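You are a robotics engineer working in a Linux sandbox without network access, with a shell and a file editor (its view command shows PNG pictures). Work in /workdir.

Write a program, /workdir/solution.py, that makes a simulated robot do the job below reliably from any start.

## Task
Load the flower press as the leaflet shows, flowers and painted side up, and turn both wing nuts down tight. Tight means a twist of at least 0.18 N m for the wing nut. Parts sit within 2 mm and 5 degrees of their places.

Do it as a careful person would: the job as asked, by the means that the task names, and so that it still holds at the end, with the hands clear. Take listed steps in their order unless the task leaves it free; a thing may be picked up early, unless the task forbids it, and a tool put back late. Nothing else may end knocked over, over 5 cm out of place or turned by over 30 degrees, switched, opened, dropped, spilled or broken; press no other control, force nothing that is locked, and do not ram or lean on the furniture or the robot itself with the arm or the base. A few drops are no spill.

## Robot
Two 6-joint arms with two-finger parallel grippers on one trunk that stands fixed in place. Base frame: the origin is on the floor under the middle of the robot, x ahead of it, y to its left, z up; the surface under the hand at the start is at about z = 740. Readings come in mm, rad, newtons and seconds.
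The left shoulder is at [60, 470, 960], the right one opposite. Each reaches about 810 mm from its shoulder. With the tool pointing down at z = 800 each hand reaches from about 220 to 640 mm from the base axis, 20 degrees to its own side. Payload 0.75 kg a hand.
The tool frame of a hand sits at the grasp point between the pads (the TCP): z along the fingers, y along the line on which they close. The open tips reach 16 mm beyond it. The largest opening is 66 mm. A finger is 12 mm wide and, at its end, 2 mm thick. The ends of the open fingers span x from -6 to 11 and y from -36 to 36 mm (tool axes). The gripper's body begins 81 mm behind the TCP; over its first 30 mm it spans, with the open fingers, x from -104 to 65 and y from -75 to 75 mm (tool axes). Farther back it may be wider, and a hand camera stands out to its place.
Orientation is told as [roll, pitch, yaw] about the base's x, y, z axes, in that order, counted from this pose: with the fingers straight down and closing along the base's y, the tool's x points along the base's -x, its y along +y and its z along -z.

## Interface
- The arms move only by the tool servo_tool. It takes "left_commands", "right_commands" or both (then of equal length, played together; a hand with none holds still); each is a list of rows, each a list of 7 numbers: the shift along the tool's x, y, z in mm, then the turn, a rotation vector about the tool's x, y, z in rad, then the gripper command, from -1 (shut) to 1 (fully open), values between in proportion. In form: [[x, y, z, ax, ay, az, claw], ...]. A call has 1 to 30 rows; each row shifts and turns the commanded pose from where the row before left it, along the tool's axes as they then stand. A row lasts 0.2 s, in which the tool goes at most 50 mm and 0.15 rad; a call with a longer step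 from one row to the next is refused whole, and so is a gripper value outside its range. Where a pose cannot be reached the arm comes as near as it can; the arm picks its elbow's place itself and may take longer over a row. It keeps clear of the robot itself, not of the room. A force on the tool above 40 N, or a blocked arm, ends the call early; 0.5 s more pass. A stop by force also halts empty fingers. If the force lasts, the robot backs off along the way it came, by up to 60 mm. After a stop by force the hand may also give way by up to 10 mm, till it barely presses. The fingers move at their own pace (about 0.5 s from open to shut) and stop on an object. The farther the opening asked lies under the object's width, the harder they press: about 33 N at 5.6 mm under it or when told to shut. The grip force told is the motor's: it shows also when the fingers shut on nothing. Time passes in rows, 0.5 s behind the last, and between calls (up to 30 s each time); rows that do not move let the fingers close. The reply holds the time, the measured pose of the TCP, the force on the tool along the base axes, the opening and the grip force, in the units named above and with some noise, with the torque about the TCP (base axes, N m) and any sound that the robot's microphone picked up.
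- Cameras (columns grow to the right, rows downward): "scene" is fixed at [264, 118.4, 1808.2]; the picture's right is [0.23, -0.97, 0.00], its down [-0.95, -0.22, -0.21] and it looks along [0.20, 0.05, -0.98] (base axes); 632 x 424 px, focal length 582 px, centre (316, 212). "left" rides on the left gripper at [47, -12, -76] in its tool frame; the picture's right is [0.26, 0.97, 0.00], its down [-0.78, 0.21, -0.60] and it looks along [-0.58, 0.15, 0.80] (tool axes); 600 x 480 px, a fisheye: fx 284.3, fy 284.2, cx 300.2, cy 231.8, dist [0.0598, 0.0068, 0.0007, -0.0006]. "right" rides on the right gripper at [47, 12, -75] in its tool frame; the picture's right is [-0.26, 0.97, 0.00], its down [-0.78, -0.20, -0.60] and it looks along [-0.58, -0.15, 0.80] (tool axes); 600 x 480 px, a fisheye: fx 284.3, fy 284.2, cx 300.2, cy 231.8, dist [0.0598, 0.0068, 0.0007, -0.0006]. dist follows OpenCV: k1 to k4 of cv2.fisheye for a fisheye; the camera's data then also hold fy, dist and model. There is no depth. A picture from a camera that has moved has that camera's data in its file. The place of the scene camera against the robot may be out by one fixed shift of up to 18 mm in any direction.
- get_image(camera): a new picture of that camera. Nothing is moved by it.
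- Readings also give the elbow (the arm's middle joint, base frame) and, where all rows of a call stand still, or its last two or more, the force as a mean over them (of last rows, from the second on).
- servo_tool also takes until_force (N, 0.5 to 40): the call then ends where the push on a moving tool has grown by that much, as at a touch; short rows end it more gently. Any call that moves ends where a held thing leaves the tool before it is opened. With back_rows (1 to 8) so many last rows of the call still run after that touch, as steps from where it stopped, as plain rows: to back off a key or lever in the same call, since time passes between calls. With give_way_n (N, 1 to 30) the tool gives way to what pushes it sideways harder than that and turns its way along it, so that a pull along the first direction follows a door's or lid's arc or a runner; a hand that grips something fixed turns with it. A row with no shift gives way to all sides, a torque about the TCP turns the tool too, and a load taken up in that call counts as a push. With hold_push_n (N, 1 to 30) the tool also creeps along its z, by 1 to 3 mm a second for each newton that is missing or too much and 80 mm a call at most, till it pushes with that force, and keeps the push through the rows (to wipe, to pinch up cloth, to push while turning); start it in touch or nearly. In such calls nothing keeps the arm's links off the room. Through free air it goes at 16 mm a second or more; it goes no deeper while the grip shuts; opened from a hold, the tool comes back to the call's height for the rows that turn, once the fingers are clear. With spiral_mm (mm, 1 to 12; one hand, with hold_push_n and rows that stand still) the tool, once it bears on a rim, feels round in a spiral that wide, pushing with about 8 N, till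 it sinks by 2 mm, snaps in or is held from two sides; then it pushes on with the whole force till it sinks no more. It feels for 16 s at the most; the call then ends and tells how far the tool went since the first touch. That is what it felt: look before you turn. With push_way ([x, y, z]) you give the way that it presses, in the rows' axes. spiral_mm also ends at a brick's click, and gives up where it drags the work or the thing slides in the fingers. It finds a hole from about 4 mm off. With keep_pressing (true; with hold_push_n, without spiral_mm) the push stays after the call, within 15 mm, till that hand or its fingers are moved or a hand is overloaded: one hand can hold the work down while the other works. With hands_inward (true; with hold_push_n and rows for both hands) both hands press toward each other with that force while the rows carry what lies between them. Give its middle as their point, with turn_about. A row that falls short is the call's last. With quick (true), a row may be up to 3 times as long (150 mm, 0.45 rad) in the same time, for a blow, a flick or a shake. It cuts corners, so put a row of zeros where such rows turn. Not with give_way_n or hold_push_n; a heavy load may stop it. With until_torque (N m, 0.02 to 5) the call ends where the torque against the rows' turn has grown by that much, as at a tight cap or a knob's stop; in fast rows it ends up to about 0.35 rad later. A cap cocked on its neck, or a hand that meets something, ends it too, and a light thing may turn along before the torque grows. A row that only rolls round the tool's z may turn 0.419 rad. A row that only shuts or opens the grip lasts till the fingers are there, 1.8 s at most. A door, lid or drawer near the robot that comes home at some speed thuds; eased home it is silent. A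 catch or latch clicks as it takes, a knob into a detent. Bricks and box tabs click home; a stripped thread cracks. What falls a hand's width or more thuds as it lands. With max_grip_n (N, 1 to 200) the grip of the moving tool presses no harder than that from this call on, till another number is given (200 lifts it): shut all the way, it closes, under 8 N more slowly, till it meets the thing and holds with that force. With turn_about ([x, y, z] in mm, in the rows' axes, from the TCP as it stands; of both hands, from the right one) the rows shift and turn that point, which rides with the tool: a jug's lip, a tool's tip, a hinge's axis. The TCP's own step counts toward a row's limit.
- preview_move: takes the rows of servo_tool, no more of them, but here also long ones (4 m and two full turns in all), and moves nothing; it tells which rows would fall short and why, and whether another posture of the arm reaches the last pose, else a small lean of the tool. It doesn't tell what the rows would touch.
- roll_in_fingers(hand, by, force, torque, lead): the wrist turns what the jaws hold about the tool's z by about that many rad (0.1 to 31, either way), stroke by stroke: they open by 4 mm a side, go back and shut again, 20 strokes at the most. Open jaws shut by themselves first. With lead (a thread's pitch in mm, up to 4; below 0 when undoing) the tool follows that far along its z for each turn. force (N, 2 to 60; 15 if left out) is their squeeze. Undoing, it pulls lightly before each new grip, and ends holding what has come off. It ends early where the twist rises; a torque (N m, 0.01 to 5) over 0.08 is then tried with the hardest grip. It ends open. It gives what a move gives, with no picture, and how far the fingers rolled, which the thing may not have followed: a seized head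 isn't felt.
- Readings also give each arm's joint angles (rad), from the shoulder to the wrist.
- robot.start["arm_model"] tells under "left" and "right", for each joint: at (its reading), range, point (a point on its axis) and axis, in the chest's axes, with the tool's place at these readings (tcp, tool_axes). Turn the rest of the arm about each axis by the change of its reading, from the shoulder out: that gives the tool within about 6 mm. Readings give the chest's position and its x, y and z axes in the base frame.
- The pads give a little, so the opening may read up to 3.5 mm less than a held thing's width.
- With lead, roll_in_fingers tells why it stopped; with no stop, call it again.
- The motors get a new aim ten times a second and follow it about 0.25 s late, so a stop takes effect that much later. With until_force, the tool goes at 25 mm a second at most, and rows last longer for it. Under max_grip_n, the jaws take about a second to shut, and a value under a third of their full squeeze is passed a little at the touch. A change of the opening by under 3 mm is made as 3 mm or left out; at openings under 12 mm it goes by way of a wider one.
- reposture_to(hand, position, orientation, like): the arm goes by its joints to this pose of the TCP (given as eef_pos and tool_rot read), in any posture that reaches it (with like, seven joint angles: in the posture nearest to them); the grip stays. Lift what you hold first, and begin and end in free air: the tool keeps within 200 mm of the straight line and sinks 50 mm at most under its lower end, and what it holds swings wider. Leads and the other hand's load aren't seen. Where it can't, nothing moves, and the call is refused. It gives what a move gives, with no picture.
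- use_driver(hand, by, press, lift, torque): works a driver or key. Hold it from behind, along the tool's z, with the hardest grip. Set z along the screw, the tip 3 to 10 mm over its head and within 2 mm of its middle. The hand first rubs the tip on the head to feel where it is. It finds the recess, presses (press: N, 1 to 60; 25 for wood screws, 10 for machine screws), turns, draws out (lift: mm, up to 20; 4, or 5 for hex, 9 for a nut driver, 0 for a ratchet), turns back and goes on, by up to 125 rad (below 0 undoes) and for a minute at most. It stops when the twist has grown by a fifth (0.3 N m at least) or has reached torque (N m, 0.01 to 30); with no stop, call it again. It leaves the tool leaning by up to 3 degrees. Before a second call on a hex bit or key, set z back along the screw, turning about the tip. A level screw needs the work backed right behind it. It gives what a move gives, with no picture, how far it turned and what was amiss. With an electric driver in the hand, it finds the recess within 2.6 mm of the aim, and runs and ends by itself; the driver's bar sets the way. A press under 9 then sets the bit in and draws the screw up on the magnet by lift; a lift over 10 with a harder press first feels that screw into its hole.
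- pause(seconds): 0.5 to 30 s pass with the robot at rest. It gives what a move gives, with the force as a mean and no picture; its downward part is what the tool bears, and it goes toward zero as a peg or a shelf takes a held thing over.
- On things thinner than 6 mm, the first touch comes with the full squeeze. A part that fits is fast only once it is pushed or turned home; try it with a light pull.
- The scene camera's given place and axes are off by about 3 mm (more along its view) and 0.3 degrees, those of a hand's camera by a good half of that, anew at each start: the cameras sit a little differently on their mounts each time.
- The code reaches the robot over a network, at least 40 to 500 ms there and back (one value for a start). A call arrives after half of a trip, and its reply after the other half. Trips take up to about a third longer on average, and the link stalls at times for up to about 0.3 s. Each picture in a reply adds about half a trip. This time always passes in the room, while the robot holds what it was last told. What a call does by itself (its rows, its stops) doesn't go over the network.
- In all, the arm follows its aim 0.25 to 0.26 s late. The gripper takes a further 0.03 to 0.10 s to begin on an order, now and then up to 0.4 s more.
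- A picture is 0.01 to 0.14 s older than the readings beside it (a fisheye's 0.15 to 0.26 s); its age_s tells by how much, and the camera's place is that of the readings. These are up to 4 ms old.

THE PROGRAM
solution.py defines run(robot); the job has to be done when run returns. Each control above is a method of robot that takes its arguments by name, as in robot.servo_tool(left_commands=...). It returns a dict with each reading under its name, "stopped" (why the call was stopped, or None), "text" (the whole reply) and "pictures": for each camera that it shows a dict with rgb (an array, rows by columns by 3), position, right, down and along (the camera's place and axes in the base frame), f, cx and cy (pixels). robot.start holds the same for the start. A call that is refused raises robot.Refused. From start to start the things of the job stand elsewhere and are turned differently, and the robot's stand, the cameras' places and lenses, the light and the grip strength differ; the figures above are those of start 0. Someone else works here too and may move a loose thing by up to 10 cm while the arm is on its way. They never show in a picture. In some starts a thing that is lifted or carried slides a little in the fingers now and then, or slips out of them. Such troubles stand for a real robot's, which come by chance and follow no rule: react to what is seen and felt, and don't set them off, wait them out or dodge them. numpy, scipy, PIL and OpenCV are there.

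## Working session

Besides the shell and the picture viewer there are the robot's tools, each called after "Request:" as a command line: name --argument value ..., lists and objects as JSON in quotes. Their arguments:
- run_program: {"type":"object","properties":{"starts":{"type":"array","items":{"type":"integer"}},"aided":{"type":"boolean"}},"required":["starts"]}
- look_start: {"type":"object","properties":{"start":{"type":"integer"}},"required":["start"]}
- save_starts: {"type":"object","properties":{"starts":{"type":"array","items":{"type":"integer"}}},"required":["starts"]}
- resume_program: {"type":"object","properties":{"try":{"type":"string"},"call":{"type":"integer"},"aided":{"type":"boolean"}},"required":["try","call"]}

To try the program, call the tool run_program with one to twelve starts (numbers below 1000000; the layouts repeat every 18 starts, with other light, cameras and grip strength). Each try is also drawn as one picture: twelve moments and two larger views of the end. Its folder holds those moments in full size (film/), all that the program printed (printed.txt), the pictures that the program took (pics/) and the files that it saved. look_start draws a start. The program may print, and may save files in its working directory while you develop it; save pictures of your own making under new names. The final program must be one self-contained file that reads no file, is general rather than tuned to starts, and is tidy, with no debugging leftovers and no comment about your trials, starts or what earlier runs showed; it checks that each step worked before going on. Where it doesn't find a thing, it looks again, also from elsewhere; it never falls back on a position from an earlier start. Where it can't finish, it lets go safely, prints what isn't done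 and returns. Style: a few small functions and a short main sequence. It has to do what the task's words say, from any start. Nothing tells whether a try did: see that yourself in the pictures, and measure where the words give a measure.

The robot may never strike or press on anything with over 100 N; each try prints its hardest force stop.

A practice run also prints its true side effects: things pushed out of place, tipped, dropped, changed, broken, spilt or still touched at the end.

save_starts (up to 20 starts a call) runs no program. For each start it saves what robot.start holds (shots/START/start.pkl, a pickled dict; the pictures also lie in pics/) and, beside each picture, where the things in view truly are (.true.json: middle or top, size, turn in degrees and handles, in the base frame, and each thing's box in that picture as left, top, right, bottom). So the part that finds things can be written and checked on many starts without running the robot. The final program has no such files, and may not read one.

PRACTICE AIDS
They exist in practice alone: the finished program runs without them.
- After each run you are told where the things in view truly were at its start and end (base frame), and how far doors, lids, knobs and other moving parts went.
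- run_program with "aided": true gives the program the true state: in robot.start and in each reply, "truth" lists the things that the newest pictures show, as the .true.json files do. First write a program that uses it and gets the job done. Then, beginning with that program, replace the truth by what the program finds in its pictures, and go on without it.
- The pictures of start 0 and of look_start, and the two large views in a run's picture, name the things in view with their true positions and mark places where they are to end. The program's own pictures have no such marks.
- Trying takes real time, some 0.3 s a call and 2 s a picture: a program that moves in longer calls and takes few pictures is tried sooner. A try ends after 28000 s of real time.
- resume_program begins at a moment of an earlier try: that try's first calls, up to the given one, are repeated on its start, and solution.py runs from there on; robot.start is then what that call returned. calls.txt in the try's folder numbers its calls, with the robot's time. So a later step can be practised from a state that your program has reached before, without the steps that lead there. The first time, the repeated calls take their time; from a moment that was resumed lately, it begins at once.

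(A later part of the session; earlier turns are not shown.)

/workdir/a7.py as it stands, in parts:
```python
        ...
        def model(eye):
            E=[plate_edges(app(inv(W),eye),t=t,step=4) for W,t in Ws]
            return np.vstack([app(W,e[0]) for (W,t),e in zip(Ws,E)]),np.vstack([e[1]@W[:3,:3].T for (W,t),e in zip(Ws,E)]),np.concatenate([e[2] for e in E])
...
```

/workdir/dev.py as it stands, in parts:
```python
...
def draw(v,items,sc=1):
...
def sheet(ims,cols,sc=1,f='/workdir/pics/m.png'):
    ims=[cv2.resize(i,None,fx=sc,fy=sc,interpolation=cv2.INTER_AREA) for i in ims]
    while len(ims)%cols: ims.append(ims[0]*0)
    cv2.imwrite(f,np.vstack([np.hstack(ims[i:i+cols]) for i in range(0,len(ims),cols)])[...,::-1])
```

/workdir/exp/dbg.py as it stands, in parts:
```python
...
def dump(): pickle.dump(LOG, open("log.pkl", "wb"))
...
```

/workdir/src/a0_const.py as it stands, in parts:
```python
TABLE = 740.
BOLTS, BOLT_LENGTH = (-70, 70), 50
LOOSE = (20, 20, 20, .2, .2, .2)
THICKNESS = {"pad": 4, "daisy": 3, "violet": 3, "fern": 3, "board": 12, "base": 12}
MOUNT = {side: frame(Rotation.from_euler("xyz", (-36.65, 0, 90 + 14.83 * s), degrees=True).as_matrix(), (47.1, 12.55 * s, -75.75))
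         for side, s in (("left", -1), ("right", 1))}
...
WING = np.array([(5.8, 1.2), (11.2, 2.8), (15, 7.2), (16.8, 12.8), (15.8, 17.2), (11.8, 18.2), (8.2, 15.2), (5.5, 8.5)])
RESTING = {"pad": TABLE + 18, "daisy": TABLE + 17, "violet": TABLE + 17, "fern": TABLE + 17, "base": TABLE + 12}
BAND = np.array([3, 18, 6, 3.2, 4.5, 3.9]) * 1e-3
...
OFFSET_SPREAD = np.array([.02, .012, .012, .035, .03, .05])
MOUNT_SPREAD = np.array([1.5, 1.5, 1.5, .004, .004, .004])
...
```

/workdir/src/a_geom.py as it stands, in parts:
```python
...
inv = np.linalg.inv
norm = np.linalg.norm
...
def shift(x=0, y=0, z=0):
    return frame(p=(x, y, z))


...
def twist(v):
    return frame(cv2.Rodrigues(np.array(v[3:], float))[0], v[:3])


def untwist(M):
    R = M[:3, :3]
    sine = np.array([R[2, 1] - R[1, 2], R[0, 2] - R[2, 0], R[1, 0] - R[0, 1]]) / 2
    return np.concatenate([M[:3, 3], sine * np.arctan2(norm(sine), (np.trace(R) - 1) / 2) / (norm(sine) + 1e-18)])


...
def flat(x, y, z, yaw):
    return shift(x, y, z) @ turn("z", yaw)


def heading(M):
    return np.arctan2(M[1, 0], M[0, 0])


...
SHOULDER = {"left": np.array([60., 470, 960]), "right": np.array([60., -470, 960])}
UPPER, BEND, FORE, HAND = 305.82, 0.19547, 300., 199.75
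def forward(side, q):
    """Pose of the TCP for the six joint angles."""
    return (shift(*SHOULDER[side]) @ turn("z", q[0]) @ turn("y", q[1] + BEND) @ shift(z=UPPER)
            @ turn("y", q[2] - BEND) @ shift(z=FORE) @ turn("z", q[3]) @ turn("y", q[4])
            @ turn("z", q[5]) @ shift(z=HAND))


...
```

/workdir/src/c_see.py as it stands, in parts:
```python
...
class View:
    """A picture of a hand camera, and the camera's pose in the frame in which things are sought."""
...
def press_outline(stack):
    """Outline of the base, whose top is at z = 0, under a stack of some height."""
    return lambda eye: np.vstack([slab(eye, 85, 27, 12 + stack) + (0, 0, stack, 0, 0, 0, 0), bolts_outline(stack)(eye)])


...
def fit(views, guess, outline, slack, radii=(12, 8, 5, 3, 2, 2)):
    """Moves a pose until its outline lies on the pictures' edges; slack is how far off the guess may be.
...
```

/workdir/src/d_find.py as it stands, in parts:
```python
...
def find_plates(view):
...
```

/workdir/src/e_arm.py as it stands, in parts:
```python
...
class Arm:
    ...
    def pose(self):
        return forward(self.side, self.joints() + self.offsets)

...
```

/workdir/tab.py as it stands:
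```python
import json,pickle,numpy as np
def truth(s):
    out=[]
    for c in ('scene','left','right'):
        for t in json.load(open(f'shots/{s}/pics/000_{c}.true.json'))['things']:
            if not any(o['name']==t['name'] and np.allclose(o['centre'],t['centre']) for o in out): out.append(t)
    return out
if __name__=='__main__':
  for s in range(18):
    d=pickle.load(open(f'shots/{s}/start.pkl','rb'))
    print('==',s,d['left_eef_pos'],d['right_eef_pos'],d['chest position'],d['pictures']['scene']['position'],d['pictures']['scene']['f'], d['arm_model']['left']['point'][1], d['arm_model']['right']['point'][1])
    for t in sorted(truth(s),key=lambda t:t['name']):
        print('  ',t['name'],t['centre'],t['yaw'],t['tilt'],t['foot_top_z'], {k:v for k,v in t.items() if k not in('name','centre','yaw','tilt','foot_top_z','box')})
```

```bash
cd /workdir && ls runs/015_start13 | head -30; grep -n "STEP\|TROUBLE\|SUNK\|stopped" runs/015_start13/notes.txt | cut -c1-170
```

```text
calls.txt
film
film.png
log.pkl
notes.txt
pics
printed.txt
solution.py
state_103.pkl
state_135.pkl
state_177.pkl
state_214.pkl
state_251.pkl
state_301.pkl
state_399.pkl
state_432.pkl
state_473.pkl
state_57.pkl
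state_574.pkl
state_626.pkl
state_704.pkl
5:STEP stand_nuts t 109.2 call 57
17:TROUBLE the nut is not where it was
18:STEP stand_nuts t 203.9 call 95
22:TROUBLE the nut is not where it was
23:STEP bring_base t 215.8 call 103
27:stopped left stopped in row 5 (left hand): the force on the tool passed its limit at 40 N (the readings are from after the stop); the commanded pose is now the measure
28:TROUBLE the hand was stopped on its way to the base
29:STEP bring_base t 230.8 call 112
39:STEP add_layer pad t 268.9 call 135
50:SUNK pad [6.15 4.16] [-3.7, 8.4, -2.6]
53:STEP add_layer daisy t 336.5 call 177
64:SUNK daisy [ 8.95 10.37] [-2.8, -3.0, -2.7]
67:STEP add_layer pad t 402.3 call 214
78:SUNK pad [5.49 7.17] [1.1, 4.5, -0.4]
81:STEP add_layer violet t 460.7 call 251
92:SUNK violet [-6.48 -4.59] [2.9, -6.4, 5.5]
96:SUNK violet [5.54 6.26] [4.9, -10.0, -0.6]
99:TROUBLE the press is not where it was
100:STEP add_layer violet t 545.8 call 300
102:TROUBLE found no way to take the violet
103:STEP add_layer pad t 547.0 call 301
114:SUNK pad [-5.24 -3.35] [2.7, -3.9, 2.5]
118:SUNK pad [-5.4  -3.57] [-4.8, 7.4, 5.3]
119:TROUBLE the pad did not go over the bolts
122:STEP add_layer pad t 623.6 call 347
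133:SUNK pad [-6.59 -4.6 ] [-1.6, 4.1, 5.3]
137:SUNK pad [-6.79 -4.54] [1.9, -5.6, 9.0]
138:TROUBLE the pad did not go over the bolts
141:STEP add_layer fern t 714.4 call 399
152:SUNK fern [6.91 5.42] [-0.7, 1.6, -0.9]
155:STEP add_layer pad t 770.9 call 432
166:SUNK pad [5.88 7.02] [1.6, -4.0, -1.8]
169:STEP add_layer board t 844.2 call 473
180:SUNK board [0.88 1.76] [-2.3, -3.9, -0.3]
184:SUNK board [0.9  1.54] [-3.3, -5.7, -0.9]
185:TROUBLE the board did not go over the bolts
188:STEP add_layer board t 942.6 call 528
199:SUNK board [0.58 1.37] [1.9, 6.0, 6.6]
203:SUNK board [0.58 1.24] [-0.8, -2.5, 2.0]
204:TROUBLE the board did not go over the bolts
207:STEP add_washer -70 t 1023.0 call 574
218:SUNK washer [-1.33] [7.8, -14.3, 4.9]
223:SUNK washer [0.16] [3.1, -5.7, 3.8]
228:SUNK washer [6.47] [-7.0, 13.4, -2.0]
230:STEP add_washer 70 t 1100.2 call 626
239:TROUBLE the press is not where it was
242:STEP add_washer 70 t 1145.1 call 650
253:SUNK washer [-8.29] [-1.8, 4.5, 22.7]
258:TROUBLE the washer is not in the fingers
```

```bash
cd /workdir && sed -n 103,260p runs/015_start13/notes.txt | cut -c1-190
```

```text
STEP add_layer pad t 547.0 call 301
plan ('left', 'pad', array([603., 467., 757.]), 0.0, np.float64(0.0), array([271.,  -2., 775.]))
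press [ 0.38 -0.39  0.72 -1.27  1.44 -5.04] [ 0.48  0.11  0.03  0.33  0.11 -2.16] 0.31 0.61
refit pad [-0.1   0.    0.2  -3.54 -1.18 -1.7 ] 0.93
refit pad [-0.1   0.2   0.1  -3.28 -0.57 -0.24] 0.92
at grasp [-1.03  0.23  0.43 -1.5  -3.49 -0.59]
width 53.4 8.6
in hand pad [-0.28 -0.13  0.02  2.82 -2.37 -0.63] 0.88 53.4
in hand pad [-0.04 -0.11 -0.02 -0.03 -0.01  0.12] 0.9 53.4
lined up 3 [-0.12 -0.22 -0.27 -0.11] [6.19 5.2 ]
in hand pad [  0.13   0.02  -0.1    2.14 -11.44   0.12] 0.89 53.4
SUNK pad [-5.24 -3.35] [2.7, -3.9, 2.5]
in hand pad [-0.01  0.01  0.   -0.07 -0.02 -0.07] 0.91 53.4
lined up 1 [-0.11 -0.08  0.14 -0.03] [6.2  5.03]
in hand pad [  0.17  -0.04  -0.2   -2.43 -11.72  -1.5 ] 0.89 53.4
SUNK pad [-5.4  -3.57] [-4.8, 7.4, 5.3]
TROUBLE the pad did not go over the bolts
in hand pad [ 0.04  0.12  0.07 -1.05 -0.06  0.03] 0.89 53.4
set down [-1.86 -0.36  0.27  1.39  2.48  0.55]
STEP add_layer pad t 623.6 call 347
plan ('left', 'pad', array([603., 467., 758.]), 0.0, np.float64(0.0), array([271.,  -1., 775.]))
press [-0.62  0.42  0.47  0.77  0.75  2.54] [ 0.21  0.22 -0.02  0.36  0.06  3.54] 0.33 0.57
refit pad [-1.54 -0.17  0.21  3.19 -0.99  0.87] 0.94
refit pad [-0.19 -0.22 -0.17 -1.43  1.14 -0.29] 0.93
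at grasp [-0.16 -0.73  0.67  1.64 -0.27 -1.14]
width 53.4 8.6
in hand pad [-0.02 -1.    0.05  8.46 -1.12 -7.03] 0.88 53.4
in hand pad [-0.02 -0.21  0.05 -5.78 -0.78  0.07] 0.91 53.4
lined up 4 [ 0.23 -0.06  0.03 -0.24] [7.82 5.52]
in hand pad [ 0.12  0.12 -0.73 10.43 -3.82  0.86] 0.91 53.4
SUNK pad [-6.59 -4.6 ] [-1.6, 4.1, 5.3]
in hand pad [-0.    0.   -0.01  0.33 -1.06 -0.07] 0.89 53.4
lined up 7 [-0.15 -0.27  0.21 -0.17] [7.1  5.89]
in hand pad [  0.16   0.09  -0.94  12.61 -11.56   0.4 ] 0.91 53.4
SUNK pad [-6.79 -4.54] [1.9, -5.6, 9.0]
TROUBLE the pad did not go over the bolts
in hand pad [ 0.01  0.16 -0.07  4.25  1.14 -0.09] 0.89 53.4
set down [-0.22  0.27  0.36  1.37  4.66 -3.72]
STEP add_layer fern t 714.4 call 399
plan ('right', 'fern', array([549., -52., 754.]), 0.4444444444444444, np.float64(1.1), array([271.,  -1., 774.]))
press [ 3.47  3.23  0.02  0.41  1.14 -3.77] [ 0.81 -0.25 -0.04 -0.31  0.78  0.68] 0.69 0.47
refit fern [-1.44 -1.18  1.86  3.21 12.36  5.41] 0.92
refit fern [ 0.13  0.07  1.11  1.25 -1.09  0.29] 0.91
at grasp [-0.53  0.2   0.19 -1.11 -0.51 -1.1 ]
width 53.6 7.4
in hand fern [-0.04  0.25  0.56  1.71  0.5   2.66] 0.91 53.6
in hand fern [-0.    0.01 -0.02 -1.6   0.01 -0.05] 0.88 53.6
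lined up 2 [-0.04  0.29 -0.07  0.29] [5.46 6.99]
in hand fern [  0.27  -0.1   -0.2   -5.84 -24.77  -0.1 ] 0.89 53.6
SUNK fern [6.91 5.42] [-0.7, 1.6, -0.9]
in hand fern [ 0.02  0.01  0.03  1.65 -0.62 -0.31] 0.87 53.6
press [-2.22  0.77  0.05  0.12  1.19  2.55] [ 0.81 -0.08 -0.03 -0.17  0.58  6.12] 0.72 0.7
STEP add_layer pad t 770.9 call 432
plan ('left', 'pad', array([605., 467., 758.]), 0.0, np.float64(0.0), array([267.,   2., 778.]))
press [-4.4  -3.77  0.3   0.9   1.41 -7.7 ] [0.16 0.18 0.02 0.33 0.36 3.97] 0.37 0.6
refit pad [ 0.01  0.55 -0.07  0.76  1.71 -3.88] 0.94
refit pad [-0.16 -0.18 -0.14 -0.7  -1.28 -1.55] 0.93
at grasp [ 0.03 -0.1   0.64 -0.14  0.42  1.37]
width 53.4 8.9
in hand pad [-0.04 -0.4   0.11  5.18  1.19 -6.66] 0.88 53.4
in hand pad [-0.   -0.15  0.06 -3.31 -0.95  0.39] 0.91 53.4
lined up 7 [ 0.37 -0.12  0.1  -0.01] [6.38 5.37]
in hand pad [  0.13  -0.    -0.07   0.57 -17.     0.35] 0.88 53.4
SUNK pad [5.88 7.02] [1.6, -4.0, -1.8]
in hand pad [  0.03  -0.17   0.15 -10.9   -0.29  -0.18] 0.88 53.4
press [ 0.61  1.09  0.32 -0.29 -0.88  1.11] [-0.11 -0.06 -0.01  0.22  0.16  1.41] 0.44 0.46
STEP add_layer board t 844.2 call 473
plan ('right', 'board', array([ 621., -424.,  754.]), 0.0, np.float64(0.0), array([270.,  -2., 787.]))
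press [-1.73  3.18  0.1   0.13  0.04  6.26] [-0.16  0.23 -0.01  0.03 -0.14 -1.  ] 0.55 0.3
refit board [-0.25  0.28  0.01  2.91 -3.05 -1.05] 0.96
refit board [ 0.41 -0.47  0.02  0.42 -1.73  0.65] 0.96
at grasp [-1.03  0.12  0.26  1.04 -3.5  -4.04]
width 53.2 24.0
in hand board [-0.2   0.09 -0.14  0.62 -2.15  2.33] 0.93 53.2
in hand board [-0.05  0.01 -0.   -2.18  0.42  0.08] 0.94 53.2
lined up 4 [-0.3  -0.21 -0.01  0.09] [8.28 9.39]
in hand board [ 0.02 -0.01 -0.02 -0.59 -2.63 -0.12] 0.94 53.2
SUNK board [0.88 1.76] [-2.3, -3.9, -0.3]
in hand board [ 0.    0.03  0.03  2.12 -0.19 -0.11] 0.91 53.2
lined up 7 [ 0.1  -0.02  0.03  0.16] [6.93 8.17]
in hand board [ 0.01 -0.03 -0.04 -2.19 -0.52 -0.08] 0.92 53.2
SUNK board [0.9  1.54] [-3.3, -5.7, -0.9]
TROUBLE the board did not go over the bolts
in hand board [ 0.03 -0.01  0.01  1.87  0.28 -0.13] 0.92 53.2
set down [ 0.72 -0.05  0.72 -0.67 -6.88 -0.05]
STEP add_layer board t 942.6 call 528
plan ('right', 'board', array([ 621., -424.,  754.]), 0.0, np.float64(0.0), array([266.,  -4., 787.]))
press [-0.27  0.02 -0.12  0.22  0.14  1.89] [-0.07  0.07 -0.02  0.03  0.03  2.23] 0.55 0.33
refit board [ 1.    0.51  0.22  1.07 -0.52 -0.04] 0.96
refit board [-0.27 -0.34 -0.19  1.03 -0.77 -0.1 ] 0.96
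at grasp [-0.07  0.34  0.7  -1.   -0.09  0.58]
width 53.2 22.6
in hand board [-0.71  0.3  -0.17 -1.21 -3.09  5.11] 0.94 53.2
in hand board [-0.04  0.05  0.01  0.68  0.28 -0.17] 0.91 53.2
lined up 2 [ 0.27 -0.    0.25 -0.03] [5.37 7.02]
in hand board [-0.03  0.01  0.03  0.8   3.34 -0.19] 0.93 53.2
SUNK board [0.58 1.37] [1.9, 6.0, 6.6]
in hand board [-0.01 -0.01  0.01 -0.41  0.1  -0.07] 0.91 53.2
lined up 0 [-0.05 -0.24 -0.06 -0.17] [5.2  6.39]
in hand board [ 0.01  0.01 -0.01  0.23 -0.92 -0.01] 0.94 53.2
SUNK board [0.58 1.24] [-0.8, -2.5, 2.0]
TROUBLE the board did not go over the bolts
in hand board [ 0.03 -0.04 -0.02  0.23  0.28  0.17] 0.93 53.2
set down [ 0.3  -0.5   1.25 -0.31 -0.33 -1.77]
STEP add_washer -70 t 1023.0 call 574
plan ('left', 'washer', array([389., 105., 756.]), 0.0, np.float64(3.0), array([266., -74., 780.]))
refit washer [-2.34 -0.48  0.16 -1.5   5.18 -0.  ] 0.72
refit washer [-0.14  0.08  0.28 -3.16  9.44 -0.  ] 0.5
at grasp [ 0.26  0.75 -0.75 -1.9  -1.93  0.58]
width 17.3 14.9
in hand washer [   1.3     0.27   -0.43   -3.46 -133.06   -0.23] 0.45 17.3
in hand washer [  0.47   0.21  -0.34  -2.09 -18.49  -0.25] 0.58 17.3
press [  2.72  -4.02   0.05  -0.05   0.09 -16.78] [ 0.03  0.08 -0.    0.   -0.   -0.57] 0.42 0.26
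lined up 0 [-0.15  0.24] [5.68]
in hand washer [ -0.03  -0.04  -0.21  -3.   -13.7   -0.4 ] 0.39 17.3
SUNK washer [-1.33] [7.8, -14.3, 4.9]
in hand washer [  0.38   0.05   0.2   -2.51 -96.18  -0.57] 0.5 17.1
press [ -0.07  -3.07   0.08   0.14   0.02 -38.56] [-0.64 -0.07 -0.    0.1  -0.12  0.52] 0.41 0.28
lined up 2 [ 0.18 -0.09] [5.22]
in hand washer [ -2.22   0.04  -0.27  -1.21 119.46  -0.44] 0.42 17.1
SUNK washer [0.16] [3.1, -5.7, 3.8]
in hand washer [-0.9   0.09  1.8  -3.21  6.99 -0.53] 0.44 17.1
press [ -2.58  -0.93   0.04  -0.07  -0.17 -20.48] [-0.22 -0.06  0.    0.06 -0.04  0.43] 0.39 0.43
lined up 3 [-0.24  0.2 ] [8.74]
in hand washer [-1.14  0.04 -0.27 -4.64 97.8  -0.36] 0.46 17.1
SUNK washer [6.47] [-7.0, 13.4, -2.0]
in hand washer [ -0.54   0.09   1.61  -3.19 -18.62   0.23] 0.34 17.1
STEP add_washer 70 t 1100.2 call 626
plan ('left', 'washer', array([529., 103., 756.]), 0.4444444444444444, np.float64(3.3), array([279.,  65., 780.]))
refit washer [ 1.33  0.43  0.19  1.86 -9.39 -0.  ] 0.75
refit washer [  0.26  -0.05   0.29   2.29 -12.73  -0.  ] 0.76
at grasp [ 0.8  -0.43  0.54 -2.7   2.86  5.04]
width 17.3 14.9
in hand washer [   1.68   -0.27    0.01   -1.55 -127.19    0.09] 0.58 17.3
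in hand washer [-1.57 -0.11 -0.01  2.47 96.61 -0.24] 0.69 17.3
press [-2.97  3.68  0.01  0.15 -0.16 37.53] [-0.01 -0.03 -0.   -0.01  0.02 -0.21] 0.28 0.4
TROUBLE the press is not where it was
in hand washer [  2.31  -0.19  -2.21   0.28 -43.62  -0.24] 0.61 17.3
set down [ 1.75 -0.45  5.69 -2.86 -7.55  0.57]
STEP add_washer 70 t 1145.1 call 650
plan ('left', 'washer', array([531., 103., 756.]), 0.4444444444444444, np.float64(3.3), array([279.,  65., 780.]))
refit washer [ 3.02 -0.27  0.14 -0.25 -3.87 -0.  ] 0.75
refit washer [ 0.84 -0.1   0.23  0.42 -6.08 -0.  ] 0.79
at grasp [-0.46  0.04 -0.14 -3.42 -3.66 -3.62]
width 17.3 14.6
in hand washer [ 0.05 -0.01  0.04  1.31  3.33 -0.23] 0.64 17.3
in hand washer [  0.44   0.04  -0.23   1.23 -24.85  -0.33] 0.67 17.3
press [-4.2   4.34 -0.02  0.05 -0.15 55.07] [-0.24  0.23  0.01 -0.08 -0.05  1.62] 0.39 0.38
lined up 11 [-0.21 -0.39] [8.88]
in hand washer [ 0.09  0.   -0.04  1.58 -8.47 -0.3 ] 0.67 17.3
SUNK washer [-8.29] [-1.8, 4.5, 22.7]
in hand washer [ 0.    0.02  0.02  2.16 -1.79 -0.33] 0.67 17.3
press [ 3.13  0.72  0.03 -0.07 -0.24 36.33] [ 0.03 -0.05  0.01 -0.02 -0.05 -0.32] 0.45 0.51
lined up 5 [-0.36  0.03] [4.93]
in hand washer [  1.03   0.08   0.03  -2.35 -99.42   0.23] 0.26 16.0
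TROUBLE the washer is not in the fingers
in hand washer [-0.54  0.02  0.04 -2.17  8.85  0.4 ] 0.18 16.0
```

View /workdir/runs/015_start13/film.png

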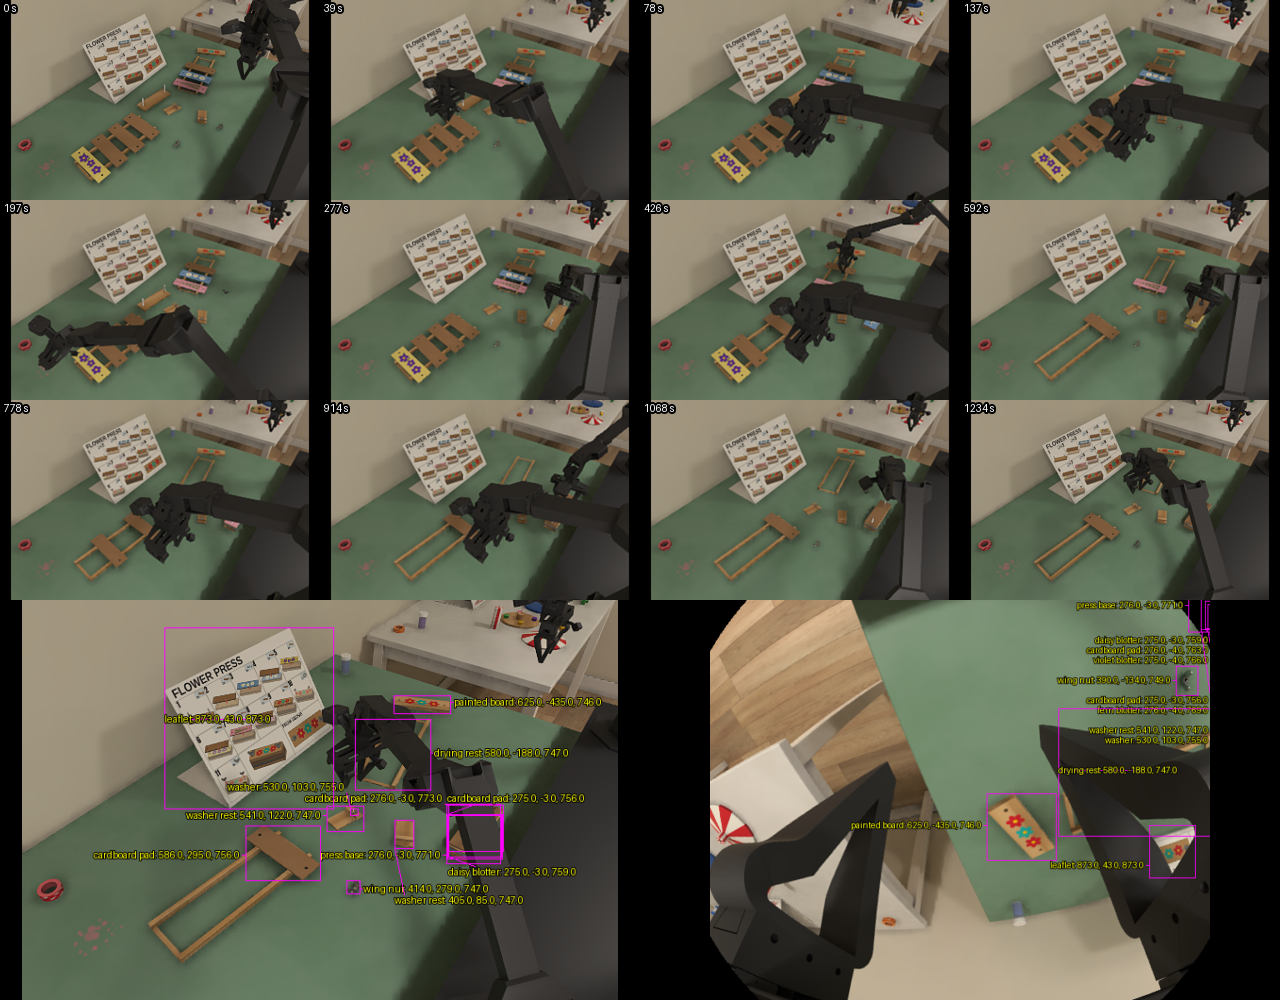

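```bash
cd /workdir && cat dev.py a22.py | head -80; head -60 runs/015_start13/notes.txt | cut -c1-260 | grep -n "calibr\|press\|groups"; cat runs/015_start13/printed.txt | head -20; head -5 runs/015_start13/calls.txt
```

```text
import pickle,glob,time,sys
for f in('a_geom','a0_const','c_see','d_find'): exec(open(f'/workdir/src/{f}.py').read())
from tab import truth
np.set_printoptions(precision=2,suppress=True,linewidth=200)
NAMES={'cardboard pad':'pad','daisy blotter':'daisy','violet blotter':'violet','fern blotter':'fern','painted board':'board','press base':'base','washer':'washer','wing nut':'nut'}
def pics(run,s):
    for e in pickle.load(open(f'/workdir/runs/{run}_start{s}/log.pkl','rb')):
        if e[0]=='pic':
            v=View(e[3],e[1],e[4],66);v.pose=forward(e[1],e[4])@MOUNT[e[1]];v.tag,v.raw=e[2],e[3]['rgb'];yield v
def draw(v,items,sc=1):
    im=v.raw.copy();im[v.clear<1]=im[v.clear<1]//2+np.array([60,0,60],np.uint8)
    im=cv2.resize(im,None,fx=sc,fy=sc,interpolation=cv2.INTER_CUBIC)
    for name,pose,ol in items:
        uv=v.pixels(pose,ol((inv(pose)@v.pose)[:3,3])[:,:3])
        for u in uv:
            if np.all(abs(u)<3000): cv2.circle(im,tuple(np.round(((u+.5)*sc-.5)*16).astype(int)),10,(255,0,0),-1,cv2.LINE_AA,4)
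        if name: cv2.putText(im,name,tuple((uv.mean(0)*sc).astype(int)),0,.5,(255,255,0),2)
    return im
def sheet(ims,cols,sc=1,f='/workdir/pics/m.png'):
    ims=[cv2.resize(i,None,fx=sc,fy=sc,interpolation=cv2.INTER_AREA) for i in ims]
    while len(ims)%cols: ims.append(ims[0]*0)
    cv2.imwrite(f,np.vstack([np.hstack(ims[i:i+cols]) for i in range(0,len(ims),cols)])[...,::-1])
from dev import *
def pics2(run,s):
    for e in pickle.load(open(f'/workdir/runs/{run}_start{s}/log.pkl','rb')):
        if e[0]=='pic':
            v=View(e[3],e[1],e[4],e[5]);v.pose=e[6];v.mount=e[7];v.raw=e[3]['rgb'];yield v
if __name__=='__main__':
    V=list(pics2('010',0));print(len(V))
    spot=flat(255.54,8.74,751.07,-1.5626)
    sheet([draw(v,[('',spot,base_outline)]) for v in V[32:44]],4,.7)
1:calibrated 19 5 [-1.1  0.3 -0.4  1.3  1.1 -0.4  0.4 -1.1 -1.1  0.1  0.5  0.3] [ 1.63  2.93 10.63]
2:calibrated 19 3 [-1.  -0.1 -0.4  2.1  0.7 -0.8 -1.3 -0.8  0.8 -0.6 -0.   0.1] [2.07 2.61 3.66]
3:calibrated 38 8 [-0.5  0.3 -0.4  1.3  1.1 -0.4  0.4 -1.1 -1.1  0.1  0.5  0.3 -0.3 -0.1 -0.4  2.1  0.7 -0.8 -1.3 -0.8  0.8 -0.6 -0.   0.1] [ 2.06  2.68 10.64]
4:groups [('washer', 5, 389.0, 105.0), ('nut', 4, 297.0, 96.0), ('washer', 3, 529.0, 103.0), ('pad', 3, 583.0, 299.0), ('pad', 3, 594.0, 385.0), ('nut', 3, 748.0, 653.0), ('daisy', 3, 566.0, -136.0), ('pad', 3, 583.0, -220.0), ('base', 2, 640.0, 128.0), ('nut', 
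41:press [ 0.09  1.2   0.27  3.45  3.08 -2.52] [-0.03 -0.12 -0.03  0.04  0.65 -0.65] 0.81 0.82
52:press [2.38 0.05 0.6  0.2  0.27 0.77] [-0.1   0.26  0.05  0.48  0.64 -5.08] 0.43 0.6
55:press [ 4.57  4.06  0.12  4.42  0.36 10.86] [ 0.32 -0.48 -0.06 -0.54  0.24 -2.87] 0.67 0.7
1 4.2 s servo_tool
2 5.8 s servo_tool
3 10.6 s servo_tool
4 10.7 s get_image
5 13.2 s servo_tool
```

```bash
cd /workdir && cat > a40.py <<'E'
from a22 import *
L=pickle.load(open('runs/015_start13/log.pkl','rb'))
last=None;ims=[]
for i,e in enumerate(L):
    if e[0]=='pic': last=e
    if e[0]=='fit' and not isinstance(e[1],str):
        v=View(last[3],last[1],last[4],last[5]);v.pose=last[6];v.raw=last[3]['rgb']
        best=None
        for st in (e[1],e[1]+2):
          for dz in (0,-4,4):
            p,inf,m=fit([v],shift(z=dz)@e[2],press_outline(st),(5,5,5,.02,.02,.1),(12,8,5,3,2,2))
            if best is None or m>best[0]: best=(m,st,p)
        m,st,p=best
        print(last[1],e[1],st,round(m,2),p[:3,3],untwist(inv(flat(*p[:3,3],heading(p)))@p)[3:5]*1e3,'used',e[2][:3,3],'hand',(v.pose@inv(last[7]))[:3,3])
        ims.append(draw(v,[('',p,press_outline(st))]))
sheet(ims[0:1]+ims[2:3]+ims[8:12],3,.9)
E
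python a40.py; grep -n "press base" shots/13/pics/*scene*.true.json | head -2; python - <<'E'
import json,glob
for f in glob.glob('/workdir/shots/13/**/*scene*.true.json',recursive=True):
    d=json.load(open(f))
    for t in (d if isinstance(d,list) else d.get('things',d)):
        if 'base' in str(t)[:60] or 'board' in str(t)[:60] or 'washer' in str(t)[:40] or 'violet' in str(t)[:40]: print(t)
E
```

```text
left 0 0 0.87 [272.08  -0.39 758.33] [ 6.28 15.56] used [272.26  -0.27 757.92] hand [274.46  25.17 821.93]
left 4 6 0.89 [270.6    1.76 757.23] [29.09 15.32] used [271.98   2.02 752.64] hand [273.07  27.48 823.54]
right 4 6 0.78 [267.95   7.17 750.2 ] [16.82  5.36] used [268.5    6.99 752.06] hand [271.49 -25.72 817.69]
right 7 9 0.85 [268.58   5.44 749.88] [-10.96   1.47] used [268.27   5.05 751.65] hand [270.95 -28.99 822.64]
right 7 9 0.77 [268.55   5.65 749.82] [-10.23  -1.  ] used [267.98   5.39 751.82] hand [268.82 -20.56 819.07]
right 11 13 0.79 [267.62   2.91 750.57] [ 7.54 11.86] used [267.83   3.26 752.05] hand [266.84 -23.18 826.33]
left 11 13 0.85 [270.91  -2.25 758.27] [26.99  7.24] used [271.03  -1.8  752.46] hand [267.69  29.94 819.06]
left 14 16 0.8 [269.43  -2.15 757.59] [28.42 11.5 ] used [271.04  -0.76 752.46] hand [272.6   23.17 835.03]
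left 14 16 0.77 [269.51  -2.1  757.6 ] [33.83 13.19] used [271.33  -0.94 752.76] hand [272.95  23.06 819.41]
left 14 16 0.77 [270.63  -2.29 757.59] [20.92 16.91] used [270.68  -1.34 752.45] hand [270.92  25.47 819.08]
right 14 16 0.74 [267.39   3.14 750.01] [10.97  8.53] used [267.74   2.97 751.98] hand [271.41 -27.41 819.58]
right 17 19 0.72 [266.71   1.46 750.25] [19.47  9.23] used [267.04   1.57 752.02] hand [267.85 -32.57 833.45]
left 17 19 0.82 [270.2   -3.39 757.77] [35.7  10.85] used [270.62  -2.69 752.32] hand [267.03  27.57 817.  ]
left 21 23 0.85 [269.98  -2.57 758.48] [18.21  8.4 ] used [269.59  -2.18 752.31] hand [270.48  24.46 842.32]
right 21 23 0.56 [266.25  -3.81 750.26] [8.15 0.43] used [266.17  -4.05 752.09] hand [269.17 -28.59 824.86]
right 21 21 0.56 [265.75  -4.24 752.16] [25.29  3.09] used [266.08  -4.39 751.86] hand [265.62 -30.25 826.04]
left 21 23 0.56 [270.2   -2.23 757.78] [ 4.19 21.5 ] used [270.01  -1.62 752.05] hand [268.28 -71.85 846.36]
left 21 21 0.56 [270.59  -2.23 759.09] [ 9.35 15.33] used [273.12  -2.38 752.08] hand [271.33 -70.74 847.6 ]
left 21 23 0.49 [272.77  -4.94 754.3 ] [ -8.65 -10.53] used [273.97  -5.23 752.05] hand [271.71 -71.66 843.54]
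left 21 21 0.78 [269.16  -2.85 750.29] [3.8  7.66] used [270.12  -7.94 752.01] hand [277.29  63.96 843.13]
left 21 23 0.82 [269.5   -2.5  754.96] [4.05 8.49] used [269.1   -9.35 751.99] hand [277.27  64.06 844.18]
left 21 23 0.82 [270.22  -3.46 755.3 ] [ 3.55 11.89] used [268.47  -6.18 752.04] hand [267.3   62.56 832.82]
1:{"time_s": 0.0, "things": [{"name": "press base", "centre": [646.0, 124.0, 771.0], "size": [170.0, 54.0, 62.0], "yaw": -100.0, "tilt": 0, "foot_top_z": [740.0, 802.0], "box": [267, 179, 338, 237]}, {"name": "cardboard pad", "centre": [586.0, 295.0, 756.0], "size": [170.0, 54.0, 4.0], "yaw": -6.0, "tilt": 0, "foot_top_z": [754.0, 758.0], "box": [237, 239, 316, 297]}, {"name": "daisy blotter", "centre": [572.0, -146.0, 755.0], "size": [170.0, 54.0, 3.0], "yaw": 9.0, "tilt": 0, "foot_top_z": [754.0, 757.0], "box": [356, 148, 427, 178]}, {"name": "cardboard pad", "centre": [588.0, -230.0, 756.0], "size": [170.0, 54.0, 4.0], "yaw": 8.0, "tilt": 0, "foot_top_z": [754.0, 758.0], "box": [368, 131, 436, 159]}, {"name": "violet blotter", "centre": [620.0, 548.0, 755.0], "size": [170.0, 54.0, 3.0], "yaw": -6.0, "tilt": 0, "foot_top_z": [754.0, 757.0], "box": [127, 310, 212, 388]}, {"name": "cardboard pad", "centre": [598.0, 380.0, 756.0], "size": [170.0, 54.0, 4.0], "yaw": -7.0, "tilt": 0, "foot_top_z": [754.0, 758.0], "box": [205, 260, 284, 325]}, {"name": "fern blotter", "centre": [556.0, -63.0, 755.0], "size": [170.0, 54.0, 3.0], "yaw": 10.0, "tilt": 0, "foot_top_z": [754.0, 757.0], "box": [343, 166, 417, 198]}, {"name": "cardboard pad", "centre": [609.0, 464.0, 756.0], "size": [170.0, 54.0, 4.0], "yaw": -9.0, "tilt": 0, "foot_top_z": [754.0, 758.0], "box": [169, 283, 249, 356]}, {"name": "painted board", "centre": [624.0, -435.0, 746.0], "size": [170.0, 54.0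, 12.0], "yaw": -157.0, "tilt": 0, "foot_top_z": [740.0, 752.0], "box": [394, 101, 454, 121]}, {"name": "washer", "centre": [534.0, 101.0, 755.0], "size": [18.0, 18.0, 2.0], "yaw": -108.0, "tilt": 0, "foot_top_z": [754.0, 756.0], "box": [346, 220, 354, 226]}, {"name": "washer", "centre": [395.0, 105.0, 755.0], "size": [18.0, 18.0, 2.0], "yaw": -63.0, "tilt": 0, "foot_top_z": [754.0, 756.0], "box": [401, 248, 410, 255]}, {"name": "wing nut", "centre": [414.0, 279.0, 747.0], "size": [34.0, 14.0, 18.0], "yaw": 93.0, "tilt": 90, "foot_top_z": [740.0, 754.0], "box": [344, 297, 358, 311]}, {"name": "wing nut", "centre": [312.0, 94.0, 747.0], "size": [34.0, 14.0, 18.0], "yaw": 77.0, "tilt": 90, "foot_top_z": [740.0, 754.0], "box": [436, 262, 450, 274]}, {"name": "washer rest", "centre": [405.0, 85.0, 747.0], "size": [78.0, 40.0, 14.0], "yaw": -63.0, "tilt": 0, "foot_top_z": [740.0, 754.0], "box": [395, 233, 415, 263]}, {"name": "drying rest", "centre": [580.0, -188.0, 747.0], "size": [330.0, 106.0, 14.0], "yaw": -79.0, "tilt": 0, "foot_top_z": [740.0, 754.0], "box": [353, 118, 433, 201]}, {"name": "washer rest", "centre": [540.0, 122.0, 747.0], "size": [78.0, 40.0, 14.0], "yaw": -108.0, "tilt": 0, "foot_top_z": [740.0, 754.0], "box": [323, 218, 362, 245]}]}
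{'name': 'press base', 'centre': [646.0, 124.0, 771.0], 'size': [170.0, 54.0, 62.0], 'yaw': -100.0, 'tilt': 0, 'foot_top_z': [740.0, 802.0], 'box': [267, 179, 338, 237]}
{'name': 'cardboard pad', 'centre': [586.0, 295.0, 756.0], 'size': [170.0, 54.0, 4.0], 'yaw': -6.0, 'tilt': 0, 'foot_top_z': [754.0, 758.0], 'box': [237, 239, 316, 297]}
{'name': 'cardboard pad', 'centre': [588.0, -230.0, 756.0], 'size': [170.0, 54.0, 4.0], 'yaw': 8.0, 'tilt': 0, 'foot_top_z': [754.0, 758.0], 'box': [368, 131, 436, 159]}
{'name': 'violet blotter', 'centre': [620.0, 548.0, 755.0], 'size': [170.0, 54.0, 3.0], 'yaw': -6.0, 'tilt': 0, 'foot_top_z': [754.0, 757.0], 'box': [127, 310, 212, 388]}
{'name': 'cardboard pad', 'centre': [598.0, 380.0, 756.0], 'size': [170.0, 54.0, 4.0], 'yaw': -7.0, 'tilt': 0, 'foot_top_z': [754.0, 758.0], 'box': [205, 260, 284, 325]}
{'name': 'cardboard pad', 'centre': [609.0, 464.0, 756.0], 'size': [170.0, 54.0, 4.0], 'yaw': -9.0, 'tilt': 0, 'foot_top_z': [754.0, 758.0], 'box': [169, 283, 249, 356]}
{'name': 'painted board', 'centre': [624.0, -435.0, 746.0], 'size': [170.0, 54.0, 12.0], 'yaw': -157.0, 'tilt': 0, 'foot_top_z': [740.0, 752.0], 'box': [394, 101, 454, 121]}
{'name': 'washer', 'centre': [534.0, 101.0, 755.0], 'size': [18.0, 18.0, 2.0], 'yaw': -108.0, 'tilt': 0, 'foot_top_z': [754.0, 756.0], 'box': [346, 220, 354, 226]}
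{'name': 'washer', 'centre': [395.0, 105.0, 755.0], 'size': [18.0, 18.0, 2.0], 'yaw': -63.0, 'tilt': 0, 'foot_top_z': [754.0, 756.0], 'box': [401, 248, 410, 255]}
{'name': 'washer rest', 'centre': [405.0, 85.0, 747.0], 'size': [78.0, 40.0, 14.0], 'yaw': -63.0, 'tilt': 0, 'foot_top_z': [740.0, 754.0], 'box': [395, 233, 415, 263]}
{'name': 'washer rest', 'centre': [540.0, 122.0, 747.0], 'size': [78.0, 40.0, 14.0], 'yaw': -108.0, 'tilt': 0, 'foot_top_z': [740.0, 754.0], 'box': [323, 218, 362, 245]}
```

```bash
cd /workdir
sed -i 's/BOLTS, BOLT_LENGTH = (-70, 70), 50/BOLTS, BOLT_LENGTH = (-70, 70), 48/; s/"base": 12}/"base": 14}/; s/"base": TABLE + 12}/"base": TABLE + 14}/' src/a0_const.py
sed -i 's/slab(eye, 85, 27, 12 + stack)/slab(eye, 85, 27, 14 + stack)/' src/c_see.py
cat > a41.py <<'E'
from a22 import *
import sys
run,s=sys.argv[1],int(sys.argv[2])
L=pickle.load(open(f'runs/{run}_start{s}/log.pkl','rb'))
out=[];last=None;step=0;lastmove={}
for i,e in enumerate(L):
    if e[0]=='note' and e[1].startswith('STEP'): step+=1
    if e[0]=='move': lastmove[e[1]]=e
    if e[0]=='pic':
        v=View(e[3],e[1],e[4],e[5]);v.pose=e[6];v.raw=e[3]['rgb'];v.mount=e[7]
        try: P=find_plates(v)
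        except Exception as x: P=[]
        for p in P:
            if p.kind in RESTING and abs(p.pose[2,3]-RESTING[p.kind])<9 and (norm(p.pose[:2,3]-(270,0))>60):
                out.append((v.side,step,i,p.kind,v.joints,inv(v.pose)@p.pose,p.information,p.pose,e[5],lastmove.get(v.side)))
    if e[0]=='fit' and not isinstance(e[1],str):
        best=None
        for dz in (0,-4,4):
            p,inf,m=fit([v],shift(z=dz)@e[2],press_outline(e[1]),(5,5,5,.02,.02,.1),(12,8,5,3,2,2))
            if best is None or m>best[0]: best=(m,inf,p)
        if best[0]>.7: out.append((v.side,step,i,'press',v.joints,inv(v.pose)@best[2],best[1],best[2],0,lastmove.get(v.side)))
pickle.dump(out,open(f'sight_{run}_{s}.pkl','wb'));print(len(out))
E
(python a41.py 015 13 & python a41.py 015 1; wait)
```

```text
35
66
```

```bash
cd /workdir && cat > a42.py <<'E'
from dev import *
from scipy.optimize import least_squares
import sys
def torques(q):
    def energy(q):
        return 9.4 * forward("left", q)[2, 2] + 13.3 * np.cos(q[1] + q[2]) + 18.3 * np.cos(q[1] + BEND)
    return np.array([energy(q + 1e-3 * e) - energy(q) for e in np.eye(6)])*1e3/40
def solve(S,model,verbose=False):
    plates=[];own=[]
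    for s in S:
        M=s[7];key=s[1] if s[3]=='press' else None
        same=[i for i,p in enumerate(plates) if p[0]==s[3] and norm(M[:2,3]-p[1:3])<25 and p[4]==(s[2] if s[3]=='press' else s[1] if 0 else None)]
        if not same: plates.append((s[3],*M[:2,3],heading(M),s[2] if s[3]=='press' else None))
        own.append(same[0] if same else len(plates)-1)
    W=[np.linalg.cholesky(inv(inv(s[6]+np.diag(1/np.square(LOOSE)))+np.diag(np.square([.15+norm(s[5][:3,3])/1500]*3+[.001]*3)))).T for s in S]
    T=[torques(s[4]) for s in S]
    n=12+model['n']
    def seen(x,s,t):
        return model['f'](s,x[:6]*OFFSET_SPREAD,x[12:n],t)@MOUNT[s[0]]@twist(x[6:12]*MOUNT_SPREAD)@s[5]
    def res(x,raw=False):
        r=[]
        for s,o,w,t in zip(S,own,W,T):
            M=seen(x,s,t);px,py,yaw=np.array(plates[o][1:4])+x[n+3*o:n+3*o+3]*(30,30,.2)
            yaw+=np.pi*np.round((heading(M)-yaw)/np.pi)
            d=untwist(inv(M)@flat(px,py,RESTING.get(s[3],754),yaw))
            r.append(d if raw else w@d)
        return np.array(r) if raw else np.r_[np.concatenate(r),x]
    sol=least_squares(res,np.zeros(n+3*len(plates)),loss='soft_l1',f_scale=2,max_nfev=25)
    r=res(sol.x,True)
    print(model['name'],'cost',round(sol.cost,1),'rms',np.sqrt((r**2).mean(0))*(1,1,1,1e3,1e3,1e3),'x',sol.x[:n].round(1))
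    if verbose:
        for s,d,t in zip(S,r,T): print(s[3],s[2],d*(1,1,1,1e3,1e3,1e3),s[4],t)
M0=dict(name='const',n=0,f=lambda s,o,y,t:forward(s[0],s[4]+o))
M1=dict(name='flex',n=4,f=lambda s,o,y,t:forward(s[0],s[4]+o-np.r_[0,y,0]*.03*t))
M2=dict(name='gain',n=6,f=lambda s,o,y,t:forward(s[0],s[4]+o+y*.01*(s[4]-(0,.5,1,0,1.5,0))))
M3=dict(name='stand',n=3,f=lambda s,o,y,t:shift(*SHOULDER[s[0]])@twist((0,0,y[0]*3,y[1]*.01,y[2]*.01,0))@shift(*-SHOULDER[s[0]])@forward(s[0],s[4]+o))
if __name__=='__main__':
  for st in (13,1):
    S=pickle.load(open(f'sight_015_{st}.pkl','rb'))
    for side in('left','right'):
        T=[s for s in S if s[0]==side];print(st,side,len(T))
        for m in (M0,M1,M2,M3): solve(T,m)
E
time python a42.py
```

```text
13 left 41
const cost 517.4 rms [ 0.87  1.08  3.19 17.06 12.33  7.39] x [-0.8  0.3 -0.7  1.5  1.2 -0.3  0.6 -1.3 -0.   1.   0.8  0.4]
flex cost 508.4 rms [ 0.86  1.11  3.18 16.99 11.92  7.16] x [-0.8  1.3 -1.1  1.5  1.2 -0.3  0.3 -1.  -0.7  0.6  1.1  0.7 -0.3 -0.  -0.3 -1. ]
gain cost 488.3 rms [ 1.07  1.06  3.34 17.4  11.89  7.23] x [-0.8  1.2 -1.2  1.5  1.1 -0.3  0.1 -0.3 -0.8  1.3  1.3  0.8  0.1 -1.3 -0.8  0.5  0.2  0.1]
stand cost 184.4 rms [ 0.91  1.08  2.57 16.08 11.45  7.34] x [-0.9  1.8 -0.6  1.4  1.  -0.3  1.  -1.3 -0.2  1.   0.  -0.2  0.6  0.1 -1.6]
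13 right 25
const cost 165.4 rms [ 0.58  0.75  1.23 10.98  7.19  2.57] x [-0.8 -0.  -0.1  2.2  0.6 -0.7 -0.7  0.2  0.2 -0.2 -0.2 -0.1]
flex cost 123.3 rms [ 0.46  0.56  1.06 11.49  6.46  2.36] x [-0.7 -1.7 -0.6  2.1  0.6 -0.8 -1.6 -0.7  0.9 -0.3  0.4  0.4  0.6  1.1 -0.4 -1.2]
gain cost 150.9 rms [ 0.77  0.6   1.07 12.05  7.03  2.24] x [-0.7 -0.1  0.   2.1  0.6 -0.7 -0.8  0.2  0.1 -0.2 -0.2 -0.1 -0.1  0.2 -0.3  0.1  0.2  0.1]
stand cost 76.7 rms [0.61 0.51 1.21 8.83 6.31 2.38] x [-0.8  0.1 -0.4  2.1  0.8 -0.8 -1.  -0.6  1.  -0.3 -0.3 -0.2 -0.6  1.   0.2]
1 left 18
const cost 57.8 rms [ 0.72  0.98  1.62 20.19 11.45  7.42] x [-0.6  0.   0.   1.5  0.8  0.3  1.2  0.2  1.3 -0.1 -0.6 -0.6]
flex cost 53.0 rms [ 0.71  0.93  1.49 20.   10.92  6.22] x [-0.6  0.8  0.   1.5  0.8  0.3  1.2  0.7  0.6 -0.2 -0.7 -0.6 -0.2 -0.3 -0.6 -1. ]
gain cost 55.5 rms [ 0.72  0.92  1.57 20.03 11.4   6.92] x [-0.6  0.4 -0.3  1.5  0.8  0.3  1.1  0.6  0.8 -0.2 -0.4 -0.4 -0.1 -0.4 -0.1  0.4  0.1  0. ]
stand cost 48.7 rms [ 0.6   0.92  1.45 19.86  9.74  4.91] x [-0.6 -0.6  0.   1.5  0.8  0.3  1.  -0.3  1.4 -0.6 -0.4 -0.4  0.8  0.1  1.2]
1 right 17
const cost 24.1 rms [ 0.94  0.5   1.19 10.97 18.53  7.37] x [-0.2  0.3 -0.6  0.5  0.8 -1.  -0.6  0.4 -0.7  0.3 -0.2 -0.2]
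flex cost 23.4 rms [ 0.88  0.5   1.22 10.94 18.24  7.38] x [-0.2  0.5 -0.4  0.5  0.8 -1.  -0.6  0.5 -1.   0.1 -0.3 -0.2 -0.1 -0.3 -0.2 -0.1]
gain cost 22.9 rms [ 0.91  0.44  1.17 10.94 18.43  7.37] x [-0.3  0.5 -0.8  0.5  0.8 -1.  -0.5  0.5 -0.9  0.1 -0.4 -0.3  0.1 -0.1  0.1  0.2  0.1 -0. ]
stand cost 22.0 rms [ 0.83  0.47  1.18  9.92 18.13  7.84] x [-0.3  0.1 -0.7  0.5  0.8 -1.  -0.5  0.3 -0.7  0.1 -0.3 -0.2  0.1  0.2  0.4]
real	0m46.899s
user	1m4.967s
sys	0m0.086s
```

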